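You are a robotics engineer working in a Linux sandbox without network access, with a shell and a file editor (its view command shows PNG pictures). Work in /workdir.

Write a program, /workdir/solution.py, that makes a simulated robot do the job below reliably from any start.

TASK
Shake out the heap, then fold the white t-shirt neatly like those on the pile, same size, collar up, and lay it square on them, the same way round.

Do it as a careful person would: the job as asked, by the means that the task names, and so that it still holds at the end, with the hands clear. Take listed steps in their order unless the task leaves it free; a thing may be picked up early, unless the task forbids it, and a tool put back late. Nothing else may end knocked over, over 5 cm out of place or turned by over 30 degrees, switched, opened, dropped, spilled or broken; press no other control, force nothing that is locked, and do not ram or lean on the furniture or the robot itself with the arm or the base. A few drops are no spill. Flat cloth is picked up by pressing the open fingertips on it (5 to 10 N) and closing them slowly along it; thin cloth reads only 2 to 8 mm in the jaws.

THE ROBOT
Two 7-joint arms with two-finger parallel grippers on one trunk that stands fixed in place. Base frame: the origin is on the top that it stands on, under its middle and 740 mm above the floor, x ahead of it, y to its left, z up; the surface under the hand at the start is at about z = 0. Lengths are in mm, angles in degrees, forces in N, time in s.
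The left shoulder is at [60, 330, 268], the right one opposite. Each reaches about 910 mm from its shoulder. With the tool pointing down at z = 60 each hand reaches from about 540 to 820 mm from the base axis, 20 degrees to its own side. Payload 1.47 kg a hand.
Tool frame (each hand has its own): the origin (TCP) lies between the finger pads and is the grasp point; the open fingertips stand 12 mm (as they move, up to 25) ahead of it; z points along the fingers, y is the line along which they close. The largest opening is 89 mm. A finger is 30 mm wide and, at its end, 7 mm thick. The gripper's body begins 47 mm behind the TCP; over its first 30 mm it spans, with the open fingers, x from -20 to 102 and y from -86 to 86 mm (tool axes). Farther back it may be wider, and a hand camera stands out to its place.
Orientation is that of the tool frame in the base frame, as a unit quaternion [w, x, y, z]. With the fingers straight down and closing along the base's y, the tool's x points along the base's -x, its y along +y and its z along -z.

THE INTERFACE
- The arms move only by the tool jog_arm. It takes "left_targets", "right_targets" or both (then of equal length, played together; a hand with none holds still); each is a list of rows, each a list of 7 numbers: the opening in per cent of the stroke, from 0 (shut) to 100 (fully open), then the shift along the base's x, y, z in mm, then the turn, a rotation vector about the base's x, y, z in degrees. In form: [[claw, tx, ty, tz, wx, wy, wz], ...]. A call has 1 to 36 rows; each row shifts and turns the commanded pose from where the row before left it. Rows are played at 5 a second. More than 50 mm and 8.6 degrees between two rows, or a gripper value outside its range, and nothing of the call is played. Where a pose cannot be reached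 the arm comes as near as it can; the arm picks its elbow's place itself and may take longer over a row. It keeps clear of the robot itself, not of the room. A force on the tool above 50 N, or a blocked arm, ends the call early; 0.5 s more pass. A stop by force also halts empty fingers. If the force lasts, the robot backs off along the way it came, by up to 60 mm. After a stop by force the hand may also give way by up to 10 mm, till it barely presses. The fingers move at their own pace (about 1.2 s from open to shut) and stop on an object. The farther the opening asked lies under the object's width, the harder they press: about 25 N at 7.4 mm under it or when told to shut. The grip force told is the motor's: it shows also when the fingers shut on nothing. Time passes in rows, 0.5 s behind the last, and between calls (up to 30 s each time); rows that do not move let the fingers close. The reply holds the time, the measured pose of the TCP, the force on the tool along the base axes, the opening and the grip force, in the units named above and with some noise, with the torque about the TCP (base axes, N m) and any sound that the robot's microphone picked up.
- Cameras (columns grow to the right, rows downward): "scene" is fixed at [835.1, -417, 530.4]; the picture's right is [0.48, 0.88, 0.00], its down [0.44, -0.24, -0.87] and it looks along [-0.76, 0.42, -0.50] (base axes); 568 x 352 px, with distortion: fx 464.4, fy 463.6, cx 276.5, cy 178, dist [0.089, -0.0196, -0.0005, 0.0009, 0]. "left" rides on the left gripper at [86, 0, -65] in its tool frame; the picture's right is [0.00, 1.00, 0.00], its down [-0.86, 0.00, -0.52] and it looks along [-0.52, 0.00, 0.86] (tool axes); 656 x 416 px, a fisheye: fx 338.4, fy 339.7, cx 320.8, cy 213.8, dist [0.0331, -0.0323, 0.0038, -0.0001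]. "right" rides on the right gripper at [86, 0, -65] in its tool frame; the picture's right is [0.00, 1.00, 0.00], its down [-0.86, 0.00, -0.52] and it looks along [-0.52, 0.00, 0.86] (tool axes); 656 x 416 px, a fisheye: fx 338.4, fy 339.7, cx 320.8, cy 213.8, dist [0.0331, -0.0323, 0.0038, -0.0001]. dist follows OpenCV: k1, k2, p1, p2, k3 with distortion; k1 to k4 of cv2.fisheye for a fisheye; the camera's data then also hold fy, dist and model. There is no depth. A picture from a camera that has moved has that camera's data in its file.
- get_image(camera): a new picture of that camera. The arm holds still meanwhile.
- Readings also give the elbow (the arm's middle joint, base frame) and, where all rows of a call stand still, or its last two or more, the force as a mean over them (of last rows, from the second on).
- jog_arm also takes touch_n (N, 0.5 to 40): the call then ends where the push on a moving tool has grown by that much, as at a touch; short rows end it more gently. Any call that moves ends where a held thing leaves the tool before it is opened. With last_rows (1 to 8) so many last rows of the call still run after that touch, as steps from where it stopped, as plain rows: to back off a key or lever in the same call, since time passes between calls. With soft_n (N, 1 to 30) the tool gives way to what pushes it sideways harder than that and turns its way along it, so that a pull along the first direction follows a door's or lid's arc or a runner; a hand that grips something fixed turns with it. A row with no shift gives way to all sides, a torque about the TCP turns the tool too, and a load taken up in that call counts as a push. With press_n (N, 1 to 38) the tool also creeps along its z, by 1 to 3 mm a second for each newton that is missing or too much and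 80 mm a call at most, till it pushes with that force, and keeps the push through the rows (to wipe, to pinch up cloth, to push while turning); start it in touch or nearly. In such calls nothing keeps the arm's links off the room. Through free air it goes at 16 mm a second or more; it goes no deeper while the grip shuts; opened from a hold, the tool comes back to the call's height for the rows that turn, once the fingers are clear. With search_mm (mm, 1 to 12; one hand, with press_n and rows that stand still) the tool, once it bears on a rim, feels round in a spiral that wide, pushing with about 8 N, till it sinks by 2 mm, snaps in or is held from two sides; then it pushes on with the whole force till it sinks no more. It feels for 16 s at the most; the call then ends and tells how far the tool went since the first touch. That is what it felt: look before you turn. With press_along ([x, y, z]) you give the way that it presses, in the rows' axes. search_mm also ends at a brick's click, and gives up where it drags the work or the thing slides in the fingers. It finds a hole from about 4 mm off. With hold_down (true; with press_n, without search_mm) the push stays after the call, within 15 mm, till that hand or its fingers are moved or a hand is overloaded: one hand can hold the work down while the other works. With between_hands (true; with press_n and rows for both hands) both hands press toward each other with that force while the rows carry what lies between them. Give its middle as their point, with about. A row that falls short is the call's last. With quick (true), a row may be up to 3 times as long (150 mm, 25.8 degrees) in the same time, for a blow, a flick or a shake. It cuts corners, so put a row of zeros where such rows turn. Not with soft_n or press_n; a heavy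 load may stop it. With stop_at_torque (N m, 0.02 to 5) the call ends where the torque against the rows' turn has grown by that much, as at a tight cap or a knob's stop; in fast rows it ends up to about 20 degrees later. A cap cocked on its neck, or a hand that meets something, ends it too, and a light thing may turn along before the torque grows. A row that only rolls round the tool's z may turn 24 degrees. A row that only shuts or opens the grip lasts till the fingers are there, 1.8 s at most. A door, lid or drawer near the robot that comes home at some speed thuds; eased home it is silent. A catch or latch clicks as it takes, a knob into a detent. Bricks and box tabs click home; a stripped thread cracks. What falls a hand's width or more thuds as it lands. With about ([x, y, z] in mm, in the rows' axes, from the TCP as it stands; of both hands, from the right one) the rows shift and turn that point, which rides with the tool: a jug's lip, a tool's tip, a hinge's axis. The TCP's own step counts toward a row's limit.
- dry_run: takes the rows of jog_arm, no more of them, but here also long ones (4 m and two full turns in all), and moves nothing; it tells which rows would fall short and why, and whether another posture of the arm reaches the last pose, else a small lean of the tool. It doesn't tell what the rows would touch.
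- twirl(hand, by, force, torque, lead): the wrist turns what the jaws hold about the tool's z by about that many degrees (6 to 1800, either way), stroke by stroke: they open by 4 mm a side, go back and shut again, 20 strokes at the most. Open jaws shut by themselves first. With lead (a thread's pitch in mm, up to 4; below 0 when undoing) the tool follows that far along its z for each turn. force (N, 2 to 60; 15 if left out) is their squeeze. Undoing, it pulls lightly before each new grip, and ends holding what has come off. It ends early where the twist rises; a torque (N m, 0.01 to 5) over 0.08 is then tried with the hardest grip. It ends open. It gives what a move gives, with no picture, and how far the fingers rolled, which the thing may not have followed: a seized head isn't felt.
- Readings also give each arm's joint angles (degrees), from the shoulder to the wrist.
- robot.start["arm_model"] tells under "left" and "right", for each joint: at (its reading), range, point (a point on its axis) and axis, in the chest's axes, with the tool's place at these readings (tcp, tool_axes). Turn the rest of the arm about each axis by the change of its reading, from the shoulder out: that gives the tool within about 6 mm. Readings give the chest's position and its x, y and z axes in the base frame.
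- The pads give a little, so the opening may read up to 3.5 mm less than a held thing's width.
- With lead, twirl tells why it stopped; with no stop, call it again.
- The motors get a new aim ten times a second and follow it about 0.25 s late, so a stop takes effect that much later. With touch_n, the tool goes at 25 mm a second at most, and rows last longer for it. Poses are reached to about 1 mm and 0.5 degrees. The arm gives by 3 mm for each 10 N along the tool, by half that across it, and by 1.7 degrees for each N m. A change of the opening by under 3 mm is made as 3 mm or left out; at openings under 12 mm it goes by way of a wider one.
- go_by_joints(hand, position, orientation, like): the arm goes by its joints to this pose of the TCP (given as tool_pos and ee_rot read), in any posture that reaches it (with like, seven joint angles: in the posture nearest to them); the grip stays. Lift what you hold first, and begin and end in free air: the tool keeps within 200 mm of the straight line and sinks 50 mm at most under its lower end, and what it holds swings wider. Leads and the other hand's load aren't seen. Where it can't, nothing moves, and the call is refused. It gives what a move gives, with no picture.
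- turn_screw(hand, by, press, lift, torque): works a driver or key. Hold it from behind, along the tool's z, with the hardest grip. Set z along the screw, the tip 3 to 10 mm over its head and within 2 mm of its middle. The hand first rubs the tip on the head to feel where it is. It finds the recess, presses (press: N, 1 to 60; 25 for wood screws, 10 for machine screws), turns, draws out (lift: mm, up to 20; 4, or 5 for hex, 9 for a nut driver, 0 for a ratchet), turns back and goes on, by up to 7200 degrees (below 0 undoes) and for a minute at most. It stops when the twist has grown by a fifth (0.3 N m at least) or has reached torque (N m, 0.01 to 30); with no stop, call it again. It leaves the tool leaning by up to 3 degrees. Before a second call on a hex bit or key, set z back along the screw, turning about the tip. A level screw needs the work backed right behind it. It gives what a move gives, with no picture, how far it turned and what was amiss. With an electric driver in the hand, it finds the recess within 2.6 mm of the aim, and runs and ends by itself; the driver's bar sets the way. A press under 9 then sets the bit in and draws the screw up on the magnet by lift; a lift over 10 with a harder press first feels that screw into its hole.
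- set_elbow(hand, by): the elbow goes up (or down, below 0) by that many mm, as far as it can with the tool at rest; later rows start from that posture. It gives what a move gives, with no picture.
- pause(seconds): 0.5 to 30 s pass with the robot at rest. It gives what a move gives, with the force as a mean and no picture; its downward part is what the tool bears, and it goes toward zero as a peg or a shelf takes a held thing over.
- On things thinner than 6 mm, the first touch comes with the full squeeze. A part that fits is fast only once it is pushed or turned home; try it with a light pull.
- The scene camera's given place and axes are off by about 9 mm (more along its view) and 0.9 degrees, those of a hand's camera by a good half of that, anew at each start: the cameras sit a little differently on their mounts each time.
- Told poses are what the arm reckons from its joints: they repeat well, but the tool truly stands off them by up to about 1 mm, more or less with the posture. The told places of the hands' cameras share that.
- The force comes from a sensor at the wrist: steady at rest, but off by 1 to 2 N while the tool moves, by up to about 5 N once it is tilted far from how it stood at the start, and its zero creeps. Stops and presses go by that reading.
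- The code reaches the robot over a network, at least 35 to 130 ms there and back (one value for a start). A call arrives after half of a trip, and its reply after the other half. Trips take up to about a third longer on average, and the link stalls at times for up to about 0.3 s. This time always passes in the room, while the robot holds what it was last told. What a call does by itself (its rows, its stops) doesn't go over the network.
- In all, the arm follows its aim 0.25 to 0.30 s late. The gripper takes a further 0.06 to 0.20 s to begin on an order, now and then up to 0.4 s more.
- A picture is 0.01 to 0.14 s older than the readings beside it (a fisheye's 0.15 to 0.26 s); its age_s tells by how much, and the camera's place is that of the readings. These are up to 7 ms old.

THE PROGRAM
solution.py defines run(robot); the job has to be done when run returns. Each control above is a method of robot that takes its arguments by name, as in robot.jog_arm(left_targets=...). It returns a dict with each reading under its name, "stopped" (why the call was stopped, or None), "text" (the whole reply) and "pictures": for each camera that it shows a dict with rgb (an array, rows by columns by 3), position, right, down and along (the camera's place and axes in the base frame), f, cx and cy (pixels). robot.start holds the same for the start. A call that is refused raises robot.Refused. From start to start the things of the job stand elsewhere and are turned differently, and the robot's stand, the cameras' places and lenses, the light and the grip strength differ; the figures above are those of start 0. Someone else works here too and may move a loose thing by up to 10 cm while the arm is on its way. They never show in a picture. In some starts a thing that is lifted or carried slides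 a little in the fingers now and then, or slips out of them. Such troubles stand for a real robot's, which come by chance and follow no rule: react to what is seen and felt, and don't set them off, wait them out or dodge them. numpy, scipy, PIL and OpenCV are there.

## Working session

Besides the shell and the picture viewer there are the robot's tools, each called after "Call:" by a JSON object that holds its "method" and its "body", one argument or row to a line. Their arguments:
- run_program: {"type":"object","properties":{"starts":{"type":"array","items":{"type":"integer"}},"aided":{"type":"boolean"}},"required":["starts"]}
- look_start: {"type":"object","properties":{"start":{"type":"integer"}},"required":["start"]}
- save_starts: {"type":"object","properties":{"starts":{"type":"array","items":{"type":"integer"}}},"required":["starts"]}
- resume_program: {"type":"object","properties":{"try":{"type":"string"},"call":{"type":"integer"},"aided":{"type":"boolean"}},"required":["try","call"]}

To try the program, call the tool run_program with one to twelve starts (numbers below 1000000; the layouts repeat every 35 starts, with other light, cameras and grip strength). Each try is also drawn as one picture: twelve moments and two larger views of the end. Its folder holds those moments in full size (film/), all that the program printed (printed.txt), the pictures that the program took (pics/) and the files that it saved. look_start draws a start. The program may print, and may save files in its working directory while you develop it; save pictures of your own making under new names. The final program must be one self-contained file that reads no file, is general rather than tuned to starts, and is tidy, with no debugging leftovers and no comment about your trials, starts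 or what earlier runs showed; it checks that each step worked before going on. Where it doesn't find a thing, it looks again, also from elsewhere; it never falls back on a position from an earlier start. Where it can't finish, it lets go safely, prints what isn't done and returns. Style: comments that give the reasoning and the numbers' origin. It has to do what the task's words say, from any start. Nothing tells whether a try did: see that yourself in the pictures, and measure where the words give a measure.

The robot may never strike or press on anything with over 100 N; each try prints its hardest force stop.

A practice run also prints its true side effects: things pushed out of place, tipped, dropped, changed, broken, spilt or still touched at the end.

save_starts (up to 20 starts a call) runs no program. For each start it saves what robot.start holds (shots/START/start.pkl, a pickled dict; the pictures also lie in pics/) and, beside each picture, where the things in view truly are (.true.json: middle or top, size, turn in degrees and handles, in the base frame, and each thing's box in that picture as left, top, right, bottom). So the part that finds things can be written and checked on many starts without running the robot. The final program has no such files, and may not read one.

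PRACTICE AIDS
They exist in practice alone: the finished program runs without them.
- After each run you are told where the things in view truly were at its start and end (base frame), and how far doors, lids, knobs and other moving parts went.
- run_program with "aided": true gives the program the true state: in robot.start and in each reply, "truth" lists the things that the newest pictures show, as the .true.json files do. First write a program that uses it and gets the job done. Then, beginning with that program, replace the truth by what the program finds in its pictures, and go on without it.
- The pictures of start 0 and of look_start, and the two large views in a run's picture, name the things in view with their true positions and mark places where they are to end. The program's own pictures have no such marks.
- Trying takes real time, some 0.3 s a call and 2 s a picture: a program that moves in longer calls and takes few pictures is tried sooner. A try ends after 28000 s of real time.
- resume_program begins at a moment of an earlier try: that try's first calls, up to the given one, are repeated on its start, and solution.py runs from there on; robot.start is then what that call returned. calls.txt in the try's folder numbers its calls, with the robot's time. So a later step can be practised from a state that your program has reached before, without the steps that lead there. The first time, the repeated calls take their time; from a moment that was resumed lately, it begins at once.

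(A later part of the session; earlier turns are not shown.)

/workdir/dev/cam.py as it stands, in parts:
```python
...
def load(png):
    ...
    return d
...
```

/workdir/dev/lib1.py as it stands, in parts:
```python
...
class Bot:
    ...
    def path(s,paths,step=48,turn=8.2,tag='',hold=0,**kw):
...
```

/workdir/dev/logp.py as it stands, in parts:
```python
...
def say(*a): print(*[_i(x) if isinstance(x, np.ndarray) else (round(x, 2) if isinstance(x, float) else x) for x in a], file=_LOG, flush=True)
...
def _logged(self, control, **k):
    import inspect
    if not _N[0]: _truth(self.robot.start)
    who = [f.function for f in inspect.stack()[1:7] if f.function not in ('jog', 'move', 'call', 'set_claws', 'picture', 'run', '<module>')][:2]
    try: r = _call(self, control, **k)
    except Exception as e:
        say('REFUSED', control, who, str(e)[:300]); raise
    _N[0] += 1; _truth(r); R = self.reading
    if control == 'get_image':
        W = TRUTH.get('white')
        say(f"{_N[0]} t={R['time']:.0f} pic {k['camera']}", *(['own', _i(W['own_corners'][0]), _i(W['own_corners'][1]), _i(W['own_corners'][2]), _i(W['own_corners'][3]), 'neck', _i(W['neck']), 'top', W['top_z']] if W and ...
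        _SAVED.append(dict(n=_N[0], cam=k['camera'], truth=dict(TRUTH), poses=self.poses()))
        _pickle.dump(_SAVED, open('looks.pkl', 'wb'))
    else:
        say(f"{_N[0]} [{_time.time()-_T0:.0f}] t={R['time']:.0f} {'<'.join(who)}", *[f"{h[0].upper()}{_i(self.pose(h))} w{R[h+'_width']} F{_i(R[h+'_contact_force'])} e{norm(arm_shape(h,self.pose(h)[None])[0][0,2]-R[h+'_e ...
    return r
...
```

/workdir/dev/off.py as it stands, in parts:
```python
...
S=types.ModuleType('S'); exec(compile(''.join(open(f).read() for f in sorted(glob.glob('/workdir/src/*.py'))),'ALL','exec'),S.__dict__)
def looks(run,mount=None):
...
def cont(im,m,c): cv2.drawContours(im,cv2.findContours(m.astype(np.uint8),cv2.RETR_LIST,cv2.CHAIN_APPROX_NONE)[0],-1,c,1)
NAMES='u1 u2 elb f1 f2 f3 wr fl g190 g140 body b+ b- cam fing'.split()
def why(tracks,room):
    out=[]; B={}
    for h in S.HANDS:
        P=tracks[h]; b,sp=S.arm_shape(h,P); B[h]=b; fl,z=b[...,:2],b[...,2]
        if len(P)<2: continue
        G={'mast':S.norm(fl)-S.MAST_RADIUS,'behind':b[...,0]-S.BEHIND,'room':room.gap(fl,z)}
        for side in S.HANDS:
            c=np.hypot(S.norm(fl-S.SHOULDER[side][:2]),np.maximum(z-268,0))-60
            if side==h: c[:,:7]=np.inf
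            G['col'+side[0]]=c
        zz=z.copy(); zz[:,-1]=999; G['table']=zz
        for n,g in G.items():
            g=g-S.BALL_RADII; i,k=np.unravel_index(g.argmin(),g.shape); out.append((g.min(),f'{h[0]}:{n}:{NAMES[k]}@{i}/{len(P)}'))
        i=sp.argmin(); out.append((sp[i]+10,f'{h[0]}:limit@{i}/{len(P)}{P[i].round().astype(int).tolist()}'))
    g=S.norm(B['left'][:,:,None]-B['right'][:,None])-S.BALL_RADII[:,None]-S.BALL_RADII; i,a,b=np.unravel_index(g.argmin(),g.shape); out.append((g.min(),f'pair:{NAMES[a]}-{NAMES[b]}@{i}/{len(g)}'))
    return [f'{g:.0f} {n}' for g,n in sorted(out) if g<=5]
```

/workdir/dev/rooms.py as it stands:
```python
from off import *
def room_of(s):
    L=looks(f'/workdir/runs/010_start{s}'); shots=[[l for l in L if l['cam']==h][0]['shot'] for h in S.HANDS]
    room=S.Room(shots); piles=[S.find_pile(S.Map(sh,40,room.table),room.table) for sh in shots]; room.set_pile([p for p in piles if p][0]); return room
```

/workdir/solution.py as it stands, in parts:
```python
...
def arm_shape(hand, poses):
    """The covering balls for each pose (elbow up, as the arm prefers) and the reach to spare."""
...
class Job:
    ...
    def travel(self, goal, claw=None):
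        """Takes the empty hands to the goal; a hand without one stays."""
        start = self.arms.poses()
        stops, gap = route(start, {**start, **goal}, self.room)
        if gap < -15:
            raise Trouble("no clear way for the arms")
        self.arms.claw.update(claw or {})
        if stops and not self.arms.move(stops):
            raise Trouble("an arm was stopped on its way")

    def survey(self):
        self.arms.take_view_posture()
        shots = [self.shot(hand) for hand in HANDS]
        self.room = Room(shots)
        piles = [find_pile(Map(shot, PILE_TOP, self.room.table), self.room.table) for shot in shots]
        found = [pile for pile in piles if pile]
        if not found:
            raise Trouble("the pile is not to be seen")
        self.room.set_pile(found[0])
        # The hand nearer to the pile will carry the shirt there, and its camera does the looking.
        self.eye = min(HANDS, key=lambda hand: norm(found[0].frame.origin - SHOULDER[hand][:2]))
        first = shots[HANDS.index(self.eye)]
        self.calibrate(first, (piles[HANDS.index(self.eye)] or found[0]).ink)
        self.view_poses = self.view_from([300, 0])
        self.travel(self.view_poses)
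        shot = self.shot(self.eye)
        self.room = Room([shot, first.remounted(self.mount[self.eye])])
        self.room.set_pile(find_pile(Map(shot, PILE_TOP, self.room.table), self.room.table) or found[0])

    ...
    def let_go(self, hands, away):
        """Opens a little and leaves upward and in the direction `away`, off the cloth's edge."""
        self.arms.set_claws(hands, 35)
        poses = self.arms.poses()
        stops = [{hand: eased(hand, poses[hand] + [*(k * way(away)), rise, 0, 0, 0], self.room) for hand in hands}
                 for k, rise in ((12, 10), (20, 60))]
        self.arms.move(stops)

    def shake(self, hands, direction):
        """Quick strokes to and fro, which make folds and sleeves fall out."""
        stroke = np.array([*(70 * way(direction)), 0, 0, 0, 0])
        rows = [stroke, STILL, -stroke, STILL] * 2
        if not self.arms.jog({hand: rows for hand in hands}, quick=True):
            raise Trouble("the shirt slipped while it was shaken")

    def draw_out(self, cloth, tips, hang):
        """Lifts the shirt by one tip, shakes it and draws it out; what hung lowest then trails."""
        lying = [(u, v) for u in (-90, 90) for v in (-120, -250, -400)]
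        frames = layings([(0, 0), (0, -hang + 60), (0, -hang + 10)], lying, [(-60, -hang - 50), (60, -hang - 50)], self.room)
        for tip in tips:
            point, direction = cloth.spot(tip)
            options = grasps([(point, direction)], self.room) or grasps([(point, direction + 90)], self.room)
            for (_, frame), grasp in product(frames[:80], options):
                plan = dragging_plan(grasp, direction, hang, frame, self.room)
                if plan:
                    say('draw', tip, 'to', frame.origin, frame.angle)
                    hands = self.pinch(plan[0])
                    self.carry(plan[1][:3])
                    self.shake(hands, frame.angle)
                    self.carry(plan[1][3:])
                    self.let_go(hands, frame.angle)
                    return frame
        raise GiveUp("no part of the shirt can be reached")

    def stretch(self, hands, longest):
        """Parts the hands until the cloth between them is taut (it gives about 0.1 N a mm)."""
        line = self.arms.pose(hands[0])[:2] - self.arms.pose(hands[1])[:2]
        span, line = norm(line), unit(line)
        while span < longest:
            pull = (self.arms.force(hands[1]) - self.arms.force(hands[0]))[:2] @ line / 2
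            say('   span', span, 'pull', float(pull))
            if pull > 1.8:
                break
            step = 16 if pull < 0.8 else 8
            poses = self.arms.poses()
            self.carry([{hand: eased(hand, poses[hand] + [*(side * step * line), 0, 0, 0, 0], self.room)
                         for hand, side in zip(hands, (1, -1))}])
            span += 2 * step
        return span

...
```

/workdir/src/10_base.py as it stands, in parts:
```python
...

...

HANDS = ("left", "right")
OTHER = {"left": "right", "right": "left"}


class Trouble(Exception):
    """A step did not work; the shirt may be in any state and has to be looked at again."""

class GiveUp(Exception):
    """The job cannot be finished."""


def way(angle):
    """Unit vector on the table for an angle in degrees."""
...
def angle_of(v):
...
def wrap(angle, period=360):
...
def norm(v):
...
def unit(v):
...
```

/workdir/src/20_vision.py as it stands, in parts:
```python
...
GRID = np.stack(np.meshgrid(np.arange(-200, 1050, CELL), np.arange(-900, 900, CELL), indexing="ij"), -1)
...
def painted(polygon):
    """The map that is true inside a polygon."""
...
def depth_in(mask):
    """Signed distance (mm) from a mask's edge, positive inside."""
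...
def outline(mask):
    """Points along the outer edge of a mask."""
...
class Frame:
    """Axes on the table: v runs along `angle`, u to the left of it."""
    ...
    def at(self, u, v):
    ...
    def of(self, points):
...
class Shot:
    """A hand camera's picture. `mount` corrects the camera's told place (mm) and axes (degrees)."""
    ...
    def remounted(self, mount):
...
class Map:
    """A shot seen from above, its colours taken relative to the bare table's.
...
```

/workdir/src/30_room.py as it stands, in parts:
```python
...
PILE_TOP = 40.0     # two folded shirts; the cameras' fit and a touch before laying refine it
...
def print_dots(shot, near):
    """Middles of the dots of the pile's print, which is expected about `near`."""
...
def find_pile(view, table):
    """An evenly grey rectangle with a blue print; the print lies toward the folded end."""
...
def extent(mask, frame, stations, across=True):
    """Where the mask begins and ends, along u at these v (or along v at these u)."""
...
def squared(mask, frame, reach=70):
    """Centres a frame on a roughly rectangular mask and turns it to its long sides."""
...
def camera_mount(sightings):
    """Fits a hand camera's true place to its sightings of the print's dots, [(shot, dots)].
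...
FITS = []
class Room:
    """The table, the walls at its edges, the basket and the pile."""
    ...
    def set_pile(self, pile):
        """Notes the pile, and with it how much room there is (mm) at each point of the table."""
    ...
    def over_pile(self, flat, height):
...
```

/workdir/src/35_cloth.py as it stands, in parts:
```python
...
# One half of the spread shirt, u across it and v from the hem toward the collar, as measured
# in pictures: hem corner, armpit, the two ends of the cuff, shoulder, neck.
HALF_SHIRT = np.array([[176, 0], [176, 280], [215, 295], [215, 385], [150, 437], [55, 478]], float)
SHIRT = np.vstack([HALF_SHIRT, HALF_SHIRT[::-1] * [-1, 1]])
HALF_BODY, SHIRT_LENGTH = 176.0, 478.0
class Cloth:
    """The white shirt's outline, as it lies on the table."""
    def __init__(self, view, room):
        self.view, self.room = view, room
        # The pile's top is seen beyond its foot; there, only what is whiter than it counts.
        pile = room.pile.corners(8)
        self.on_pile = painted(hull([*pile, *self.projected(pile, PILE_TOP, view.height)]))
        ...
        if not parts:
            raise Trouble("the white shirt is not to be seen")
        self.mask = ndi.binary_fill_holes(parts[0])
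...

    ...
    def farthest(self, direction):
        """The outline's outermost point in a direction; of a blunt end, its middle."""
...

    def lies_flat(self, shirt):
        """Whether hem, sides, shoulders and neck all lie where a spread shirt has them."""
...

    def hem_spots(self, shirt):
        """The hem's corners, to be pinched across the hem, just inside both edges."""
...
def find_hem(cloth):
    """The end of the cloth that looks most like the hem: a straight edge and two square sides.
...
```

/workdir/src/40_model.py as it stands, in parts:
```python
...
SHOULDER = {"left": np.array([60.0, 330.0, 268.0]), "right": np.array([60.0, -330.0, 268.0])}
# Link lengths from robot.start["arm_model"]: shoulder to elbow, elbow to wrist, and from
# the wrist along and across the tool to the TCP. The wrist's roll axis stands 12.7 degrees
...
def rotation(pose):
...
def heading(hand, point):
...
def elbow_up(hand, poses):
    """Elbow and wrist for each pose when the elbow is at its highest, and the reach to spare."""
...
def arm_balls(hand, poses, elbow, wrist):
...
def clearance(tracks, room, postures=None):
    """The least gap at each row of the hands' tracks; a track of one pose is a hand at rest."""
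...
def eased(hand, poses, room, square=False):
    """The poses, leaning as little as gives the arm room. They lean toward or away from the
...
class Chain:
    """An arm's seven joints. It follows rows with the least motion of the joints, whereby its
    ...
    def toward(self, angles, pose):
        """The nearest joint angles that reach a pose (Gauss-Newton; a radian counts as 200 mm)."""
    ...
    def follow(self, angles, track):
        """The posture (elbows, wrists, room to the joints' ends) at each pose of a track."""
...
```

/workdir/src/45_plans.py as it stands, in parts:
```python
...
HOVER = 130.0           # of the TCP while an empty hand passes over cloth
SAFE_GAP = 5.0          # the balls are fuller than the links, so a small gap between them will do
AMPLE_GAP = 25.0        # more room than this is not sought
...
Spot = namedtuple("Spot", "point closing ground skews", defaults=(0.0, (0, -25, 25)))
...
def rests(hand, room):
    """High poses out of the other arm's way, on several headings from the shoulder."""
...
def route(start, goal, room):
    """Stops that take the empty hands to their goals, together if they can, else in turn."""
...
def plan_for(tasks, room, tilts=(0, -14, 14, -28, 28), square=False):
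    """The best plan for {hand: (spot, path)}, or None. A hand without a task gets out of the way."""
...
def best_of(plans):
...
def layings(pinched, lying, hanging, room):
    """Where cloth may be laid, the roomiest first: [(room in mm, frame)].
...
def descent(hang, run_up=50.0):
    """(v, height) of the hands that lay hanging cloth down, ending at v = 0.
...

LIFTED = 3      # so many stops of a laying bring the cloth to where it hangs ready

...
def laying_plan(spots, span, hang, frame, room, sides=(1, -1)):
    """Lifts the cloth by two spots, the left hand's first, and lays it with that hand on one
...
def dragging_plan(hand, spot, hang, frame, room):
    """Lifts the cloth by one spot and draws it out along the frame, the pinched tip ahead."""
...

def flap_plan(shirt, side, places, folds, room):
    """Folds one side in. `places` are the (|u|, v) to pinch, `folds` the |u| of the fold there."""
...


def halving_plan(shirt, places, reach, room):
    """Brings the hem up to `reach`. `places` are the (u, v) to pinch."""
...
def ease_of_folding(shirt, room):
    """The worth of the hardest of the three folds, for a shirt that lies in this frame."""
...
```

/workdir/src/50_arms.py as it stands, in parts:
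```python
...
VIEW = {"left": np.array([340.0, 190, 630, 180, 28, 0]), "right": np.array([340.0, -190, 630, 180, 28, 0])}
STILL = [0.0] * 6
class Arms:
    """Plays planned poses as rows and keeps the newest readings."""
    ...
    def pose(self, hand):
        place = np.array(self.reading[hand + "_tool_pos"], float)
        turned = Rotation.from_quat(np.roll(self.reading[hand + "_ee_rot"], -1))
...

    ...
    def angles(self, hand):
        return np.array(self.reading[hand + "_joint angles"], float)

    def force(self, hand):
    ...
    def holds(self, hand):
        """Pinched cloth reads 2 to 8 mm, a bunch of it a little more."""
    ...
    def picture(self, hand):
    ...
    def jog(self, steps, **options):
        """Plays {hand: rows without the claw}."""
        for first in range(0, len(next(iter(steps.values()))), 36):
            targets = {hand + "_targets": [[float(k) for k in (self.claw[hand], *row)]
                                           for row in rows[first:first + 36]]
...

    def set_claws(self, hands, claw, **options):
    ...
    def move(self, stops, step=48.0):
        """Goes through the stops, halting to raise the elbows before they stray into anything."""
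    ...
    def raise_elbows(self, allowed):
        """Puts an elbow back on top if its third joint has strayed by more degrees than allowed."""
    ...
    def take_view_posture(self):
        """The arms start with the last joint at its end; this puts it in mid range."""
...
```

```bash
cd /workdir && python3 - <<'E'
p='/workdir/src/35_cloth.py'; s=open(p).read()
s=s.replace('''    def lies_flat(self, shirt):''','''    def body(self, shirt):
        """Fits the frame anew to the hem and the sides under the sleeves, folded in or not.

        Also gives the width, as a function of v."""
        stations = np.arange(25, 251, 15.0)
        for _ in range(3):
            low, high = extent(self.mask, shirt, stations)
            met = np.isfinite(low)
            if met.sum() < 5:
                raise Trouble("the shirt is not where it was left")
            slope, shift = np.polyfit(stations[met], (low + high)[met] / 2, 1)
            start = np.nanmedian(self.ends(shirt, shift + np.arange(-60, 61, 10))[0])
            shirt = Frame(shirt.at(shift + slope * start, start), shirt.angle + np.degrees(np.arctan(slope)))
        return shirt, np.poly1d(np.polyfit(stations[met], (high - low)[met], 1))

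    def lies_flat(self, shirt):''')
open(p,'w').write(s)
p='/workdir/src/10_base.py'; s=open(p).read()
s=s.replace('''class GiveUp(''','''class Missed(Trouble):
    """A pinch took nothing, so the shirt still lies as it did."""


class GiveUp(''')
open(p,'w').write(s)
p='/workdir/src/45_plans.py'; s=open(p).read()
s+='''

def folding_places(room):
    """Where the shirt can be laid out by its hem and then be folded, the best first:
    [(worth, frame of that laying, the sides of it on which the left hand can be)]."""
    places = []
    pinched = [(side * u, -v) for side in (1, -1) for u, v in ((HALF_BODY - 8, 20), (200, 360))]
    for spare, frame in layings(pinched, SHIRT * [1, -1], curtain(SHIRT_LENGTH), room):
        if sum(frame.angle == other.angle for _, other, _ in places) < 2 and len(places) < 24:
            corners = hem_at(frame)
            sides = [side for side in (1, -1)
                     if laying_plan(corners[::side], HEM_SPAN, SHIRT_LENGTH, frame, room, [side])]
            ease = ease_of_folding(Frame(frame.origin, frame.angle + 180), room) if sides else -np.inf
            if ease > -np.inf:
                places.append((ease + 0.4 * min(spare, 25), frame, sides))
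    return sorted(places, key=lambda place: -place[0])


def hem_at(frame):
    """The spots at the hem's corners, once the hem is laid in this frame."""
    return [Spot(frame.at(side * HEM_SPAN / 2, 0), frame.angle) for side in (1, -1)]


def curtain(hang):
    """Where the shirt hangs between two hands before it is laid."""
    return [(u, descent(hang)[0][0]) for u in np.linspace(-170, 170, 5)]


def hand_orders(spots, room):
    """The orders (left, right) in which the two hands can take two spots."""
    return [pair for pair in (spots, spots[::-1])
            if plan_for({hand: (spot, []) for hand, spot in zip(HANDS, pair)}, room)]


def same_face_side(pair, body):
    """The side of a laying's frame on which the left hand keeps the same face up.

    `body` is the direction in which the cloth now extends from the pair of spots."""
    return int(np.sign(wrap(body - angle_of(pair[0].point - pair[1].point))))


def hem_laying(spots, body, turn_over, places, room):
    """The best (plan, frame, whether it turns the shirt over) that lays the shirt out for folding.

    `turn_over` is true, false, or None if it may be either."""
    found = []
    pairs = hand_orders(spots, room)
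    for worth, frame, sides in places:
        for pair, side in product(pairs, sides):
            turns = side != same_face_side(pair, body)
            plan = turn_over in (None, turns) and laying_plan(pair, HEM_SPAN, SHIRT_LENGTH, frame, room, [side])
            if plan:
                found.append((worth + 0.3 * plan.worth, (plan, frame, turns)))
        if len(found) > 2:
            break
    return max(found, key=lambda item: item[0])[1] if found else None


def hem_shifting(spots, body, turn_over, places, room):
    """Like hem_laying, but a laying of the lower part only, from which hem_laying can go on.

    As the arms cannot cross, turning the shirt over mostly needs the hands to swap corners."""
    hang = 280      # enough for the hem to be recognized again
    pairs = hand_orders(spots, room)
    frames = layings([(-160, 0), (160, 0)], list(product((-170, 170), (-100, -220))), curtain(hang), room)
    for _, frame in sorted(frames, key=lambda item: abs(wrap(item[1].angle - 90, 180)) + 0.2 * abs(item[1].origin[1])
                           - min(item[0], 30)):
        for pair, side in product(pairs, (1, -1)):
            plan = laying_plan(pair, HEM_SPAN, hang, frame, room, [side])
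            turns = side != same_face_side(pair, body)
            left_to_turn = None if turn_over is None else turn_over != turns
            if plan and hem_laying(hem_at(frame), frame.angle + 180, left_to_turn, places, room):
                return plan, frame, turns
    return None


def stacking_plan(hand, spot, packet, length, pile, room):
    """Lifts the folded shirt by its fold, whose frame is `packet`, and lays it on the pile.

    It hangs from the fold and goes down with its other face up, where the collar shows."""
    inset = packet.of(spot.point)[1]
    onto = Frame(pile.at(0, inset - length / 2), pile.angle + 180)
    down = [(onto.at(0, v), 1, height + PILE_TOP + 5) for v, height in descent(length - inset, 35)]
    lifted, top = packet.at(0, 0.6 * length), length + 140      # that clears the basket
    stages = [(packet.at(0, 0.25 * length), 0, spot.ground + 130), (lifted, 0, top),
              ((lifted + down[0][0]) / 2, 0.5, top), (down[0][0], 1, top), *down]
    turn = wrap(onto.angle - packet.angle)
    return best_of(plan_for({hand: (spot, [[*point, height, share * whole, 0, 0, 1] for point, share, height in stages])},
                            room, tilts=(0,), square=True) for whole in (turn, turn - np.copysign(360, turn)))
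'''
s=s.replace("LIFTED = 3 ","HEM_SPAN = 2 * HALF_BODY - 32       # between the hands, when they hold the hem's corners\nLIFTED = 3 ")
s=s.replace("def flap_plan(shirt, side, places, folds, room):","def flap_plan(shirt, side, places, folds, room, spot=Spot):")
open(p,'w').write(s)
E
cat > src/70_job.py <<'E'


# ---------------------------------------------------------------- the job
FOLD_OPENING = 50
HEM_OPENING = 50
FLAP_INSET = 6
SHRINK = (11, 14)


class Job:
    def __init__(self, robot):
        self.arms = Arms(robot)
        self.room = self.eye = self.view_poses = self.places = None
        self.mount = {hand: np.zeros(6) for hand in HANDS}

    # ------------------------------------------------------------ looking
    def shot(self, hand):
        return Shot(self.arms.picture(hand), self.arms.poses(), hand, self.mount[hand])

    def survey(self):
        self.arms.take_view_posture()
        shots = [self.shot(hand) for hand in HANDS]
        self.room = self.arms.room = Room(shots)
        piles = [find_pile(Map(shot, PILE_TOP, self.room.table), self.room.table) for shot in shots]
        found = [pile for pile in piles if pile]
        if not found:
            raise GiveUp("the pile is not to be seen")
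        self.room.set_pile(found[0])
        # The hand nearer to the pile will carry the shirt there, and its camera does the looking.
        self.eye = min(HANDS, key=lambda hand: norm(found[0].frame.origin - SHOULDER[hand][:2]))
        first = shots[HANDS.index(self.eye)]
        self.calibrate(first, (piles[HANDS.index(self.eye)] or found[0]).ink)
        shot = self.view([300, 0])
        self.room = self.arms.room = Room([shot, first.remounted(self.mount[self.eye])])
        self.room.set_pile(find_pile(Map(shot, PILE_TOP, self.room.table), self.room.table) or found[0])

    def hold_eye(self, pose):
        """Takes the eye's hand to a pose and the other arm as far from it as it goes; tells if it can."""
        pose = eased(self.eye, pose, self.room)
        options = [{self.eye: pose, OTHER[self.eye]: rest} for rest in rests(OTHER[self.eye], self.room)]
        gaps = [clearance({hand: np.array([poses[hand]] * 2) for hand in HANDS}, self.room).min() for poses in options]
        for poses, gap in zip(options, gaps):
            if gap > max(SAFE_GAP, min(max(gaps), AMPLE_GAP) - 5):
                self.travel(poses, dict.fromkeys(HANDS, 100))
                return True
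        return False

    def view(self, point, height=630):
        """A shot that has this point of the table a little under its middle."""
        if not self.hold_eye([*point, height, 180, 25, 0]):
            raise Trouble("the arms cannot get into place for a look")
        self.arms.raise_elbows(20)
        return self.shot(self.eye)

    def calibrate(self, first, ink):
        hand, side = self.eye, -np.sign(SHOULDER[self.eye][1])
        out = heading(hand, ink)
        sightings = [(first, print_dots(first, ink))]
        # Views near and far, with the hand turned both ways and the print in different parts
        # of the picture: (turn, height, shift toward the middle, shift outward, lean).
        for turn, height, inward, outward, lean in ((90, 400, 240, 0, 25), (90, 150, 120, 0, 0),
                                                    (-45, 150, 0, 0, 0), (-90, 380, 0, 80, 0)):
            point = ink + inward * way(out + 90 * side) + outward * way(out)
            if self.hold_eye([*point, height, heading(hand, point) + 180 + side * turn, *(lean * way(out))]):
                shot = self.shot(hand)
                sightings.append((shot, print_dots(shot, ink)))
        count = max(len(dots) for _, dots in sightings)
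        sightings = [(shot, dots) for shot, dots in sightings if len(dots) == count]
        mount = camera_mount(sightings)
        say('calib', len(sightings), count, np.round(FITS[-1].x[:7], 1).tolist(), float(np.abs(FITS[-1].fun).max()))
        if mount is not None:
            self.mount[hand] = mount

    def note_pile(self, shot):
        """Updates the pile's place, if the shot shows it bare; tells whether it does."""
        known, pile = self.room.pile, find_pile(Map(shot, PILE_TOP, self.room.table), self.room.table)
        if not pile or abs(pile.light - known.light) > 0.12 or abs(pile.width * pile.length / (known.width * known.length) - 1) > 0.08:
            return False
        if norm(pile.frame.origin - known.frame.origin) > 15:
            self.places = None
        self.room.set_pile(pile)
        return True

    def look(self, height=6):
        """The shirt as it lies now; if it is not all in view, from other places too."""
        cloth = None
        points = [[300, 0], [330, -200], [330, 200]]
        for point in points:
            shot = self.view(point)
            self.note_pile(shot)
            with suppress(Trouble):
                cloth = Cloth(Map(shot, height, self.room.table), self.room)
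                if cloth.whole or point is not points[0]:
                    return cloth
                points[1] = np.clip(cloth.middle - [40, 0], [240, -230], [400, 230])
        if cloth:
            return cloth
        raise GiveUp("the white shirt is not to be seen")

    def look_at_pile(self):
        return self.view(self.room.pile.frame.origin - [30, 0], 480)

    # ------------------------------------------------------------ handling
    def travel(self, goal, claws=None):
        """Takes the hands to the goal; a hand without one stays."""
        start = self.arms.poses()
        stops, gap = route(start, {**start, **goal}, self.room)
        if gap < -15:
            raise Trouble("no clear way for the arms")
        self.arms.claw.update(claws or {})
        if stops:
            self.arms.move(stops)

    def pinch(self, plan, opening=50):
        """Sets the plan's hands on the cloth and gathers it between their fingers."""
        hands = list(plan.start)
        say('  pinch', float(plan.worth), *[(h[0], np.round(p).astype(int).tolist()) for h, p in plan.start.items()])
        self.travel(plan.over, dict.fromkeys(hands, opening))
        self.arms.raise_elbows(12)
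        self.arms.move([plan.start])
        press = dict(press_n=7, press_along=[0, 0, -1])
        self.arms.jog({hand: [STILL] * 7 for hand in hands}, **press)
        self.arms.set_claws(hands, 0, **press)
        if not all(map(self.arms.holds, hands)):
            raise Missed("a pinch took no cloth")
        return hands

    def check_hold(self, hands):
        if not all(map(self.arms.holds, hands)):
            raise Trouble("the shirt slipped out of a hand")

    def carry(self, stops, step=48.0):
        self.arms.move(stops, step)
        self.check_hold(stops[-1])

    def let_go(self, hands, away):
        """Opens a little and leaves upward and in the direction `away`, off the cloth's edge."""
        self.arms.set_claws(hands, 35)
        poses = self.arms.poses()
        self.arms.move([{hand: eased(hand, poses[hand] + [*(k * way(away)), rise, 0, 0, 0], self.room) for hand in hands}
                        for k, rise in ((12, 10), (20, 60))])

    def set_down(self):
        """After a mishap: whatever is still held goes down on the table, and the hands open."""
        holding = [hand for hand in HANDS if self.arms.holds(hand) and self.arms.pose(hand)[2] > HOVER + 20][:1]
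        self.arms.set_claws([hand for hand in HANDS if hand not in holding], 50)
        for hand in holding:
            point = GRID.reshape(-1, 2)[self.room.workable.argmax()]
            pose = eased(hand, [*point, HOVER, heading(hand, point) + 180, 0, 0], self.room)
            with suppress(Trouble):
                self.travel({hand: pose, OTHER[hand]: rests(OTHER[hand], self.room)[0]})
            self.arms.set_claws([hand], 50)

    def shake(self, hands, direction):
        """Quick strokes to and fro, which make folds and sleeves fall out."""
        stroke = np.array([*(70 * way(direction)), 0, 0, 0, 0])
        self.arms.jog({hand: [stroke, STILL, -stroke, STILL] * 2 for hand in hands}, quick=True)
        self.check_hold(hands)

    def stretch(self, hands, longest):
        """Parts the hands until the cloth between them is taut (it gives about 0.1 N a mm)."""
        line = self.arms.pose(hands[0])[:2] - self.arms.pose(hands[1])[:2]
        span, line = norm(line), unit(line)
        while span < longest - 6:
            pull = (self.arms.force(hands[1]) - self.arms.force(hands[0]))[:2] @ line / 2
            if pull > 1.8:
                return span - 6
            step = min(16 if pull < 0.8 else 8, (longest - span) / 2)
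            poses = self.arms.poses()
            self.carry([{hand: eased(hand, poses[hand] + [*(side * step * line), 0, 0, 0, 0], self.room)
                         for hand, side in zip(hands, (1, -1))}])
            span += 2 * step
        return span

    def lay(self, plan, frame, opening=50):
        """Lifts the shirt, stretches it if two hands hold it, shakes it and lays it down."""
        say('lay to', frame.origin, frame.angle)
        hands = self.pinch(plan, opening)
        self.carry(plan.stops[:LIFTED])
        down = plan.stops[LIFTED:]
        if len(hands) == 2:
            line = down[-1]["left"][:2] - down[-1]["right"][:2]
            inward = np.array([*((norm(line) - self.stretch(hands, norm(line))) / 2 * unit(line)), 0, 0, 0, 0])
            say('  span', float(norm(line) - 2 * norm(inward)))
            down = [{"left": stop["left"] - inward, "right": stop["right"] + inward} for stop in down]
        self.shake(hands, frame.angle)
        self.carry(down)
        self.let_go(hands, frame.angle)

    def turn_over(self, plan):
        if not plan:
            raise Trouble("the arms cannot make a fold where the shirt lies")
        hands = self.pinch(plan, FOLD_OPENING)
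        self.carry(plan.stops, 35)
        self.let_go(hands, angle_of(plan.stops[-1]["left"][:2] - plan.start["left"][:2]))

    # ------------------------------------------------------------ shaking out
    def draw_out(self, cloth, tips):
        """Lifts the shirt by one tip, shakes it and draws it out; what hung lowest then trails."""
        hang = 550      # from a hem corner to the far sleeve
        frames = layings([(0, 0), (0, 60 - hang), (0, 10 - hang)], list(product((-90, 90), (-120, -250, -400))),
                         [(-60, -hang - 50), (60, -hang - 50)], self.room)
        for tip in tips:
            spot = cloth.spot(tip)
            hands = [hand for hand in HANDS if plan_for({hand: (spot, [])}, self.room)]
            for _, frame in frames[:80]:
                plan = best_of(dragging_plan(hand, spot, hang, frame, self.room) for hand in hands)
                if plan:
                    self.lay(plan, frame)
                    return frame
        raise GiveUp("no part of the shirt can be reached")

    def spread(self, cloth, tips):
        """Lays the shirt from two of its tips, stretched; gives the frame, or None if it cannot."""
        hang = 370      # under the line between two corners
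        spots = [cloth.spot(tip) for tip in tips]
        pairs = hand_orders(spots, self.room)
        for span in (540, 480):     # the diagonal; failing room for that, from sleeve to sleeve
            frames = layings([(span / 2 - 15, 0), (15 - span / 2, 0), (150, 20 - hang), (-150, 20 - hang)],
                             list(product((-160, 0, 160), (-100, -250, -hang))), curtain(hang), self.room)
            for _, frame in frames:
                plan = best_of(laying_plan(pair, span, hang, frame, self.room) for pair in pairs)
                if plan:
                    self.lay(plan, frame)
                    return frame
        return None

    def lay_by_hem(self, cloth, shirt, face_up):
        """Lays the shirt out by its hem, face down if its face is known. Gives the frame, or
        None if it cannot, and whether the face is up afterwards."""
        self.places = self.places or folding_places(self.room)
        task = (cloth.hem_spots(shirt), shirt.angle, face_up, self.places, self.room)
        found = hem_laying(*task)
        say('hem', shirt.origin, shirt.angle, 'face_up', face_up, 'ink', len(cloth.ink), 'direct', bool(found), len(self.places))
        found = found or hem_shifting(*task)
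        if not found:
            return None, None
        plan, frame, turns = found
        say('  turns', turns)
        self.lay(plan, frame, HEM_OPENING)
        return frame, None if face_up is None else face_up != turns

    def shake_out(self):
        """Gets the shirt to lie flat and face down where it can be folded.

        What hangs lowest from one tip is a corner, and what hangs lowest from that is the
        corner opposite. Held by those two, a third corner hangs lowest; with the farther of
        the two it makes the pair of sleeves or of hem corners. Laid from the sleeves, the hem
        shows, and laid from the hem, the shirt lies flat."""
        laid, face_up, done = None, None, []
        for _ in range(16):
            cloth = self.look()
            shirt, likeness = find_hem(cloth)
            say('state', float(likeness), done)
            before, laid = laid, None
            if likeness > 0.86:
                if cloth.lies_flat(shirt):
                    face_up = len(cloth.ink) > 40
                    if not face_up and ease_of_folding(shirt, self.room) > -np.inf:
                        return cloth, shirt
                if done[-4:] != ["hem"] * 4:
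                    (laid, face_up), step = self.lay_by_hem(cloth, shirt, face_up), "hem"
            if before and not laid:
                face_up = None
                tips = [cloth.farthest(before.angle + 180)]
                ends = [cloth.farthest(before.angle + turn) for turn in ((0,) if done[-1] == "draw" else (70, -70))]
                tips.append(max(ends, key=lambda end: norm(end - tips[0])))
                say('  tips', float(norm(tips[0] - tips[1])))
                if (done[-1] != "draw" or norm(tips[0] - tips[1]) > 480 or done[-3:] == ["draw"] * 3) \
                        and "draw" in done[-6:] and done[-3:] != ["spread"] * 3:
                    laid, step = self.spread(cloth, tips), "spread"
            if not laid:
                face_up = None
                laid, step = self.draw_out(cloth, (tips[:1] if before else []) + cloth.tips()), "draw"
            done.append(step)
        raise Trouble("the shirt does not come to lie flat")

    # ------------------------------------------------------------ folding
    def fold_side(self, cloth, shirt, side, wanted):
        """Folds in a side with its sleeve, leaving this width (a function of v)."""
        shirt, width = cloth.body(shirt)
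        u, v = shirt.of(cloth.edge)
        sleeve = np.clip(v[np.argmax(np.where(v > 260, side * u + 0.1 * v, -np.inf))] - 12, 335, 385)
        corner = cloth.ends(shirt, [side * (width(0) / 2 - 25)])[0][0] + 20
        stations = [sleeve, corner]
        places = list(zip(cloth.side(shirt, side, stations) - [FLAP_INSET + 4, FLAP_INSET], stations))
        # Closing the fingers draws the whole shirt toward them, which narrows it by so much.
        folds = [wanted(v) + drawn - width(v) / 2 for v, drawn in zip(stations, SHRINK)]
        say('flap', side, np.array(places), np.array(folds))
        self.turn_over(flap_plan(shirt, side, places, folds, self.room))

    def fold(self, cloth, shirt):
        """Both sides in, then the hem up to the collar. Gives the frame of the last fold's line."""
        pile = self.room.pile
        wanted = np.poly1d(np.polyfit([0, SHIRT_LENGTH], [pile.width + 2, pile.width + 18], 1))
        self.fold_side(cloth, shirt, 1, (wanted + 2 * HALF_BODY) / 2)
        cloth = self.look(8)
        shirt, width = cloth.body(shirt)
        say('one flap', width([20, 240]), 'wanted', ((wanted + 2 * HALF_BODY) / 2)([20, 240]))
        self.fold_side(cloth, shirt, -1, wanted)
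        cloth = self.look(10)
        shirt, width = cloth.body(shirt)
        u, v = shirt.of(cloth.edge)
        stations = np.array([20, 120, 240, 320, 380, 430])
        say('strip', np.diff(extent(cloth.mask, shirt, stations), axis=0), 'wanted', wanted(stations), 'out', float((np.abs(u) - width(v) / 2).max()), 'len', float(v.max()))
        length = np.nanmedian(cloth.ends(shirt, np.arange(-70, 71, 5))[1])
        across = np.array([-1, 1]) * (width(0) / 2 - 20)
        self.turn_over(halving_plan(shirt, list(zip(across, cloth.ends(shirt, across)[0] + FLAP_INSET)), length - 16, self.room))
        return Frame(shirt.at(0, 0.75 * length), shirt.angle)

    def stack(self, packet):
        self.note_pile(self.look_at_pile())
        cloth = self.look(16)
        packet, width, length = squared(cloth.mask, packet)
        u, v = packet.of(cloth.edge)
        say('packet', packet.origin, packet.angle, width, length, 'out', np.array([-u.min(), u.max(), -v.min(), v.max()]) - np.array([width, width, length, length]) / 2)
        fold = Frame(packet.at(0, -length / 2), packet.angle)
        plan = stacking_plan(self.eye, Spot(fold.at(0, 14), fold.angle, 4, (0,)), fold, length, self.room.pile.frame, self.room)
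        if not plan:
            raise Trouble("the arm cannot take the shirt to the pile")
        hands = self.pinch(plan, 70)
        self.carry(plan.stops[:4], 35)
        self.carry(plan.stops[4:], 30)
        self.let_go(hands, self.room.pile.frame.angle + 180)
        self.look_at_pile()
E
cat > dev/e15.py <<'E'
def run(robot):
    global FOLD_OPENING,HEM_OPENING,FLAP_INSET,SHRINK
    import zlib
    k=zlib.crc32(robot.start['pictures']['scene']['rgb'].tobytes())%3
    if k==1: FOLD_OPENING=35; SHRINK=(8,10)
    if k==2: FOLD_OPENING=35; HEM_OPENING=35; FLAP_INSET=1; SHRINK=(8,10)
    say('variant',k)
    j=Job(robot)
    try:
        j.survey()
        for attempt in range(3):
            try:
                j.stack(j.fold(*j.shake_out())); say('DONE'); break
            except Trouble as e:
                say('TROUBLE',repr(e)); print('TROUBLE',repr(e)); j.set_down()
                if j.arms.reading['time']>200: break
    except (Trouble,GiveUp) as e:
        say('STOP',repr(e)); print('STOP',repr(e))
    except Exception:
        import traceback; say(traceback.format_exc()); print('CRASH')
E
sed -i 's/norm(arm_shape(h,self.pose(h)\[None\])\[0\]\[0,2\]-R/norm(elbow_up(h,self.pose(h)[None])[0][0]-R/' dev/logp.py
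cat > dev/fake.py <<'E'
# offline stand-in for the robot: exact joints, pictures rendered from a painted table with a polygon shirt
from off import *
MODEL=pickle.load(open('/workdir/runs/014_start10/elb.pkl','rb'))[0]
class Fake:
    class Refused(Exception): pass
    def __init__(s,run):
        s.L=looks(run); s.t=0; s.r={'arm_model':MODEL}; s.ch={h:S.Chain(MODEL[h],[0,0,268]) for h in S.HANDS}; s.room=None; s.worst=99; s.n=0; s.seats=0
        s.arms=S.Arms.__new__(S.Arms); s.arms.reading=s.r
        for h in S.HANDS: s.go_by_joints(h,S.VIEW[h][:3],np.roll(S.rotation(S.VIEW[h]).as_quat(),1),[27,-30,0,80,0,100,27])
        s.start=dict(s.r)
    def rep(s): s.n+=1; return dict(s.r,stopped=None,text='',time=s.t)
    def go_by_joints(s,hand,position,orientation,like):
        s.r[hand+'_tool_pos']=position; s.r[hand+'_ee_rot']=orientation; s.r[hand+'_contact_force']=[0,0,0]; s.r[hand+'_width']=5; q=np.array(like,float)
        for k in range(5): q=s.ch[hand].toward(q,s.arms.pose(hand))
        s.r[hand+'_joint angles']=q; s.t+=1.7; s.seats+=1; return s.rep()
    def get_image(s,camera):
        l=[l for l in s.L if l['cam']==camera][0]; return dict(s.rep(),pictures={camera:l['shot'].picture})
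    def jog_arm(s,**k):
        n=max(len(v) for m,v in k.items() if m.endswith('targets'))
        for i in range(n):
            for h in S.HANDS:
                if h+'_targets' not in k: continue
                row=k[h+'_targets'][i]; q=3 if k.get('quick') else 1
                assert np.linalg.norm(row[1:4])<=50*q and np.linalg.norm(row[4:])<=8.6*q,row
                s.r[h+'_tool_pos']=np.add(s.r[h+'_tool_pos'],row[1:4]); s.r[h+'_ee_rot']=np.roll((S.Rotation.from_rotvec(row[4:],degrees=True)*S.Rotation.from_quat(np.roll(s.r[h+'_ee_rot'],-1))).as_quat(),1)
                if k.get('press_n'): s.r[h+'_tool_pos'][2]=29
                s.r[h+'_joint angles']=s.ch[h].toward(s.r[h+'_joint angles'],s.arms.pose(h))
            if s.room:
                T={h:np.array([s.arms.pose(h)]*2) for h in S.HANDS}; g=S.clearance(T,s.room,{h:s.ch[h].follow(s.r[h+'_joint angles'],T[h]) for h in S.HANDS}).min()
                if g<min(s.worst,-8): print('   tight',round(g),why(T,s.room),[s.r[h+'_joint angles'].round().astype(int).tolist() for h in S.HANDS])
                s.worst=min(s.worst,g)
        s.t+=0.5+0.2*n
        return s.rep()
S.say=lambda *a:print(*a)
E
python3 - <<'E'
p='/workdir/dev/off.py'; s=open(p).read()
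s=s.replace("NAMES='u1 u2 elb f1 f2 f3 wr fl g190 g140 body b+ b- cam fing'","NAMES='u1 u2 elb f1 f2 f3 wr fl g190 g140 b+ b- cam fin+ fin-'")
s=s.replace("b,sp=S.arm_shape(h,P)","e,w,sp=S.elbow_up(h,P); b=S.arm_balls(h,P,e,w)").replace("'room':room.gap(fl,z)}","'room':room.gap(fl,z),'pile':room.over_pile(fl,z)}").replace("zz[:,-1]=999","zz[:,-2:]=999")
open(p,'w').write(s)
E
cat > dev/t5.py <<'E'
# whole job offline with an idealised shirt: tests the planners
import sys,time; sys.path.insert(0,'dev')
from fake import *
from rooms import room_of
verbose='-v' in sys.argv
if not verbose: S.say=lambda *a:0
class FC(S.Cloth):
    def __init__(s,poly,room,ink):
        s.room=room; s.mask=S.painted(poly); s.points,s.edge=S.GRID[s.mask],S.outline(s.mask); s.middle=s.points.mean(0); s.depth=S.depth_in(s.mask); s.ink=np.zeros((300*ink,2)); s.whole=True
        s.view=types.SimpleNamespace(height=6,shot=types.SimpleNamespace(place=np.array([380,0,720.])))
def sym(h): h=np.array(h,float); return np.vstack([h,h[::-1]*[-1,1]])
def trial(s,seed):
    rng=np.random.default_rng(seed); r=Fake(f'runs/010_start{s}'); j=S.Job(r); j.room=j.arms.room=r.room=ROOM; j.places=PL.get(s)
    j.eye=min(S.HANDS,key=lambda h:S.norm(ROOM.pile.frame.origin-S.SHOULDER[h][:2])); st={}; log=[]
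    c=np.array(r.L[0]['truth']['white']['centre'][:2]); a=np.arange(0,360,40)+rng.uniform(0,40); st['poly']=c+S.way(a)*rng.uniform(70,115,len(a))[:,None]; st['k']=0; st['face']=rng.random()<.5
    j.note_pile=lambda shot:0; j.shot=lambda h:0
    def look(height=6): j.view([300,0]); return FC(st['poly'],ROOM,st['face'] and st['k']>=3)
    j.look=look; lay=j.lay; to=j.turn_over
    def lay2(plan,F,opening=50):
        lay(plan,F); hang=plan.stops[2]['left' if 'left' in plan.start else 'right'][2]-60; G=S.Frame(F.origin+rng.normal(0,6,2),F.angle+180+rng.normal(0,2)); m=rng.choice([-1,1])
        if len(plan.start)==1: P=np.array([[0,-10],[60,120],[70,400],[0,520],[-80,350],[-60,100]]); st['k']=1; log.append('D')
        elif hang==370 and st['k']==1: P=np.array([[270,-5],[m*90+30,300],[m*90-30,300],[-270,-5]]); st['k']=2; log.append('X')
        elif hang==370: P=sym([[240,0],[230,40],[176,70],[170,340]]); st['k']=3; log.append('S'); st['body']=F.angle
        else:
            pair=[S.Spot(plan.start[h][:2],0) for h in S.HANDS]; side=np.sign(F.of(plan.stops[-1]['left'][:2])[0]); st['face']^=bool(side!=S.same_face_side(pair,st['body'])); st['body']=G.angle
            P=S.SHIRT if hang>400 else sym([[176,0],[176,260],[150,330]]); log.append(f"{'H' if hang>400 else 'h'}{F.angle:.0f}"); st['G']=G; st['f']=0
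        st['poly']=G.at(*P.T)
    def to2(plan):
        to(plan); st['f']+=1; log.append('f%d'%plan.worth); P=S.SHIRT.copy(); P[:,0]=np.clip(P[:,0],-106 if st['f']>1 else -300,106)
        if st['f']>2: P=sym([[106,240],[106,478]])
        st['poly']=st['G'].at(*P.T)
    j.lay=lay2; j.turn_over=to2; t=time.time()
    try: j.stack(j.fold(*j.shake_out())); log.append('OK')
    except (S.Trouble,S.GiveUp) as e: log.append(repr(e))
    PL[s]=j.places; print(s,seed,' '.join(log),f'| sim {r.t:.0f} cpu {time.time()-t:.0f} seats {r.seats} worst {r.worst:.0f}',flush=True)
PL={}
for a in sys.argv[1:]:
    if a=='-v': continue
    s,*seeds=map(int,a.split(':')); ROOM=room_of(s)
    for seed in seeds or (0,1): trial(s,seed)
E
export OMP_NUM_THREADS=1 OPENBLAS_NUM_THREADS=1; (timeout 500 python3 dev/t5.py 33 22 5 > out/f1.txt 2>&1 &  timeout 500 python3 dev/t5.py 6 30 10 > out/f2.txt 2>&1; wait); cut -c1-260 out/f1.txt out/f2.txt
```

```text
   tight -12 [] [[25, -37, 9, 94, 3, 141, 54], [59, 27, 3, 63, -1, 30, 42]]
   tight -24 [] [[25, -40, 10, 99, 5, 134, 55], [58, 26, 3, 63, -1, 37, 40]]
33 0 D X S H290 H240 f13 f16 f14 Trouble('the arm cannot take the shirt to the pile') | sim 267 cpu 14 seats 41 worst -24
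   tight -14 [] [[18, -28, 4, 116, -2, 121, 13], [20, -36, 9, 121, 4, 120, 36]]
   tight -19 [] [[54, -57, 7, 151, 6, 89, 0], [55, -19, -2, 127, -8, 83, 112]]
   tight -27 [] [[52, -58, 8, 146, 6, 95, 5], [56, -14, -3, 117, -7, 86, 106]]
   tight -35 [] [[50, -59, 8, 140, 6, 102, 9], [56, -8, -3, 107, -7, 90, 100]]
   tight -41 [] [[48, -58, 8, 135, 6, 108, 13], [57, -2, -3, 96, -6, 94, 94]]
33 1 D X S H290 f17 f22 f12 Trouble('the arm cannot take the shirt to the pile') | sim 227 cpu 6 seats 36 worst -41
   tight -10 [] [[-47, -43, -15, 164, -10, 74, 67], [60, -28, 16, 155, 8, 51, 52]]
   tight -18 [] [[40, 52, 25, 73, -22, 84, 57], [9, -14, 46, 186, -18, -27, 61]]
   tight -23 [] [[42, 53, 25, 69, -21, 87, 57], [17, -21, 28, 188, -36, -22, 69]]
22 0 D X S H80 S H80 f22 f-10 f2 Trouble('the arm cannot take the shirt to the pile') | sim 256 cpu 24 seats 33 worst -23
   tight -18 [] [[-47, -45, -21, 167, -15, 69, -27], [80, -24, -4, 158, -2, 46, 95]]
22 1 D X S H80 S H80 f22 f-5 Trouble('an arm would touch something') | sim 237 cpu 17 seats 29 worst -18
   tight -24 [] [[62, -31, 15, 162, 10, 49, 66], [-49, -51, -15, 170, -12, 72, -50]]
   tight -94 [] [[35, -12, 1, 116, -1, 74, -14], [-206, -121, -1, 115, -5, 158, -103]]
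   tight -105 [] [[36, -9, 1, 116, -1, 72, -16], [-209, -124, -2, 118, -6, 158, -100]]
   tight -116 [] [[37, -7, 2, 115, -1, 70, -18], [-213, -127, -4, 120, -6, 157, -96]]
   tight -127 [] [[38, -4, 2, 115, -1, 68, -20], [-217, -130, -6, 122, -6, 157, -92]]
   tight -138 [] [[39, -2, 3, 114, -1, 67, -21], [-220, -133, -8, 124, -6, 157, -88]]
   tight -151 [] [[39, 1, 4, 113, -1, 65, -23], [-225, -136, -10, 126, -6, 158, -83]]
5 0 D X Trouble('an arm would touch something') | sim 87 cpu 3 seats 17 worst -151
   tight -24 [] [[62, -31, 15, 162, 10, 49, 66], [-49, -51, -15, 170, -12, 72, -50]]
5 1 D X Trouble('an arm would touch something') | sim 82 cpu 3 seats 16 worst -24
   tight -15 ['-12 l:behind:elb@0/2'] [[-2, -36, -5, 115, -3, 101, 31], [23, 7, 3, 102, 7, 17, -106]]
   tight -15 ['-12 l:behind:elb@0/2'] [[-2, -36, -5, 115, -3, 101, 31], [22, 7, 4, 102, 6, 17, -106]]
6 0 D X Trouble('no clear way for the arms') | sim 71 cpu 14 seats 12 worst -15
   tight -15 ['-12 l:behind:elb@0/2'] [[-3, -36, -4, 115, -3, 101, 31], [24, 7, 2, 102, 7, 17, -107]]
   tight -15 ['-12 l:behind:elb@0/2'] [[-3, -36, -5, 115, -3, 101, 31], [23, 7, 3, 102, 7, 17, -106]]
   tight -17 ['-12 l:behind:elb@0/2', '5 r:room:b+@0/2'] [[6, -36, -10, 115, -6, 101, 55], [53, 7, -26, 106, 29, 9, -119]]
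   tight -17 ['-12 l:behind:elb@0/2', '5 r:room:b+@0/2'] [[7, -36, -10, 115, -6, 101, 55], [55, 8, -29, 106, 30, 9, -120]]
   tight -19 ['4 l:behind:elb@0/2'] [[9, -36, 13, 119, 8, 101, -10], [36, 13, 0, 80, 1, 66, -115]]
6 1 D X S S H240 Trouble('no clear way for the arms') | sim 174 cpu 17 seats 26 worst -19
   tight -9 [] [[45, -7, -2, 101, -9, 73, 11], [25, -36, 10, 129, -1, 98, 44]]
   tight -24 [] [[44, -3, -4, 102, -8, 70, 4], [26, -39, 14, 135, 0, 94, 51]]
   tight -135 [] [[-2, -30, 4, 134, -2, 106, 38], [27, 5, -1, 110, 176, -7, -219]]
   tight -138 [] [[-1, -31, 8, 140, -1, 104, 43], [27, 3, -2, 115, 176, -6, -220]]
   tight -143 [] [[11, -30, 4, 145, -1, 102, 52], [27, 2, -3, 120, 177, -6, -221]]
   tight -152 [] [[13, -27, 9, 149, 2, 99, 57], [27, 1, -4, 125, 178, -6, -224]]
   tight -156 [] [[45, -40, 7, 168, 5, 79, 84], [14, 4, 6, 131, 176, -11, -225]]
   tight -157 [] [[63, -25, 35, 174, 21, 47, 114], [11, 12, 5, 138, 174, -13, -227]]
   tight -166 [] [[64, -27, 36, 173, 21, 50, 115], [7, 9, 8, 140, 175, -14, -230]]
   tight -179 [] [[67, -37, 33, 173, 23, 57, 114], [3, 4, 11, 140, 178, -18, -234]]
   tight -192 [] [[69, -46, 30, 173, 24, 64, 113], [0, 0, 12, 139, 182, -22, -238]]
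   tight -198 [] [[69, -52, 27, 169, 21, 74, 113], [0, -4, 11, 137, 184, -29, -240]]
30 0 D X Trouble('an arm would touch something') | sim 123 cpu 9 seats 24 worst -198
   tight -12 [] [[34, 21, -5, 96, 1, 60, -34], [46, -44, 11, 159, 9, 71, 84]]
   tight -16 ['-8 l:behind:elb@0/2', '0 r:room:b+@0/2'] [[9, -36, -13, 114, -8, 101, 34], [55, 9, -27, 104, 27, 9, -63]]
   tight -16 ['-8 l:behind:elb@0/2', '0 r:room:b+@0/2'] [[10, -36, -14, 114, -8, 101, 35], [57, 9, -30, 104, 28, 9, -64]]
   tight -20 [] [[26, -38, 14, 163, 8, 87, 69], [-80, 7, 113, 151, 63, -14, -103]]
30 1 D X S H190 f11 f7 Trouble('the arms cannot make a fold where the shirt lies') | sim 193 cpu 19 seats 27 worst -20
   tight -8 [] [[-42, -42, -7, 161, -5, 76, -47], [63, -30, 6, 155, 1, 54, 71]]
   tight -14 [] [[-41, -43, -10, 163, -7, 73, 74], [58, -29, 12, 156, 5, 52, 47]]
   tight -21 [] [[-22, -41, 23, 96, 6, 141, 7], [46, 28, 17, 62, -11, 38, 52]]
10 0 D X S H280 H100 f22 f7 f11 OK | sim 259 cpu 17 seats 35 worst -21
   tight -20 [] [[-25, -41, 24, 96, 6, 141, 4], [42, 28, 22, 61, -15, 38, 54]]
10 1 D X S H280 H100 f22 f5 f12 OK | sim 259 cpu 6 seats 36 worst -20
```

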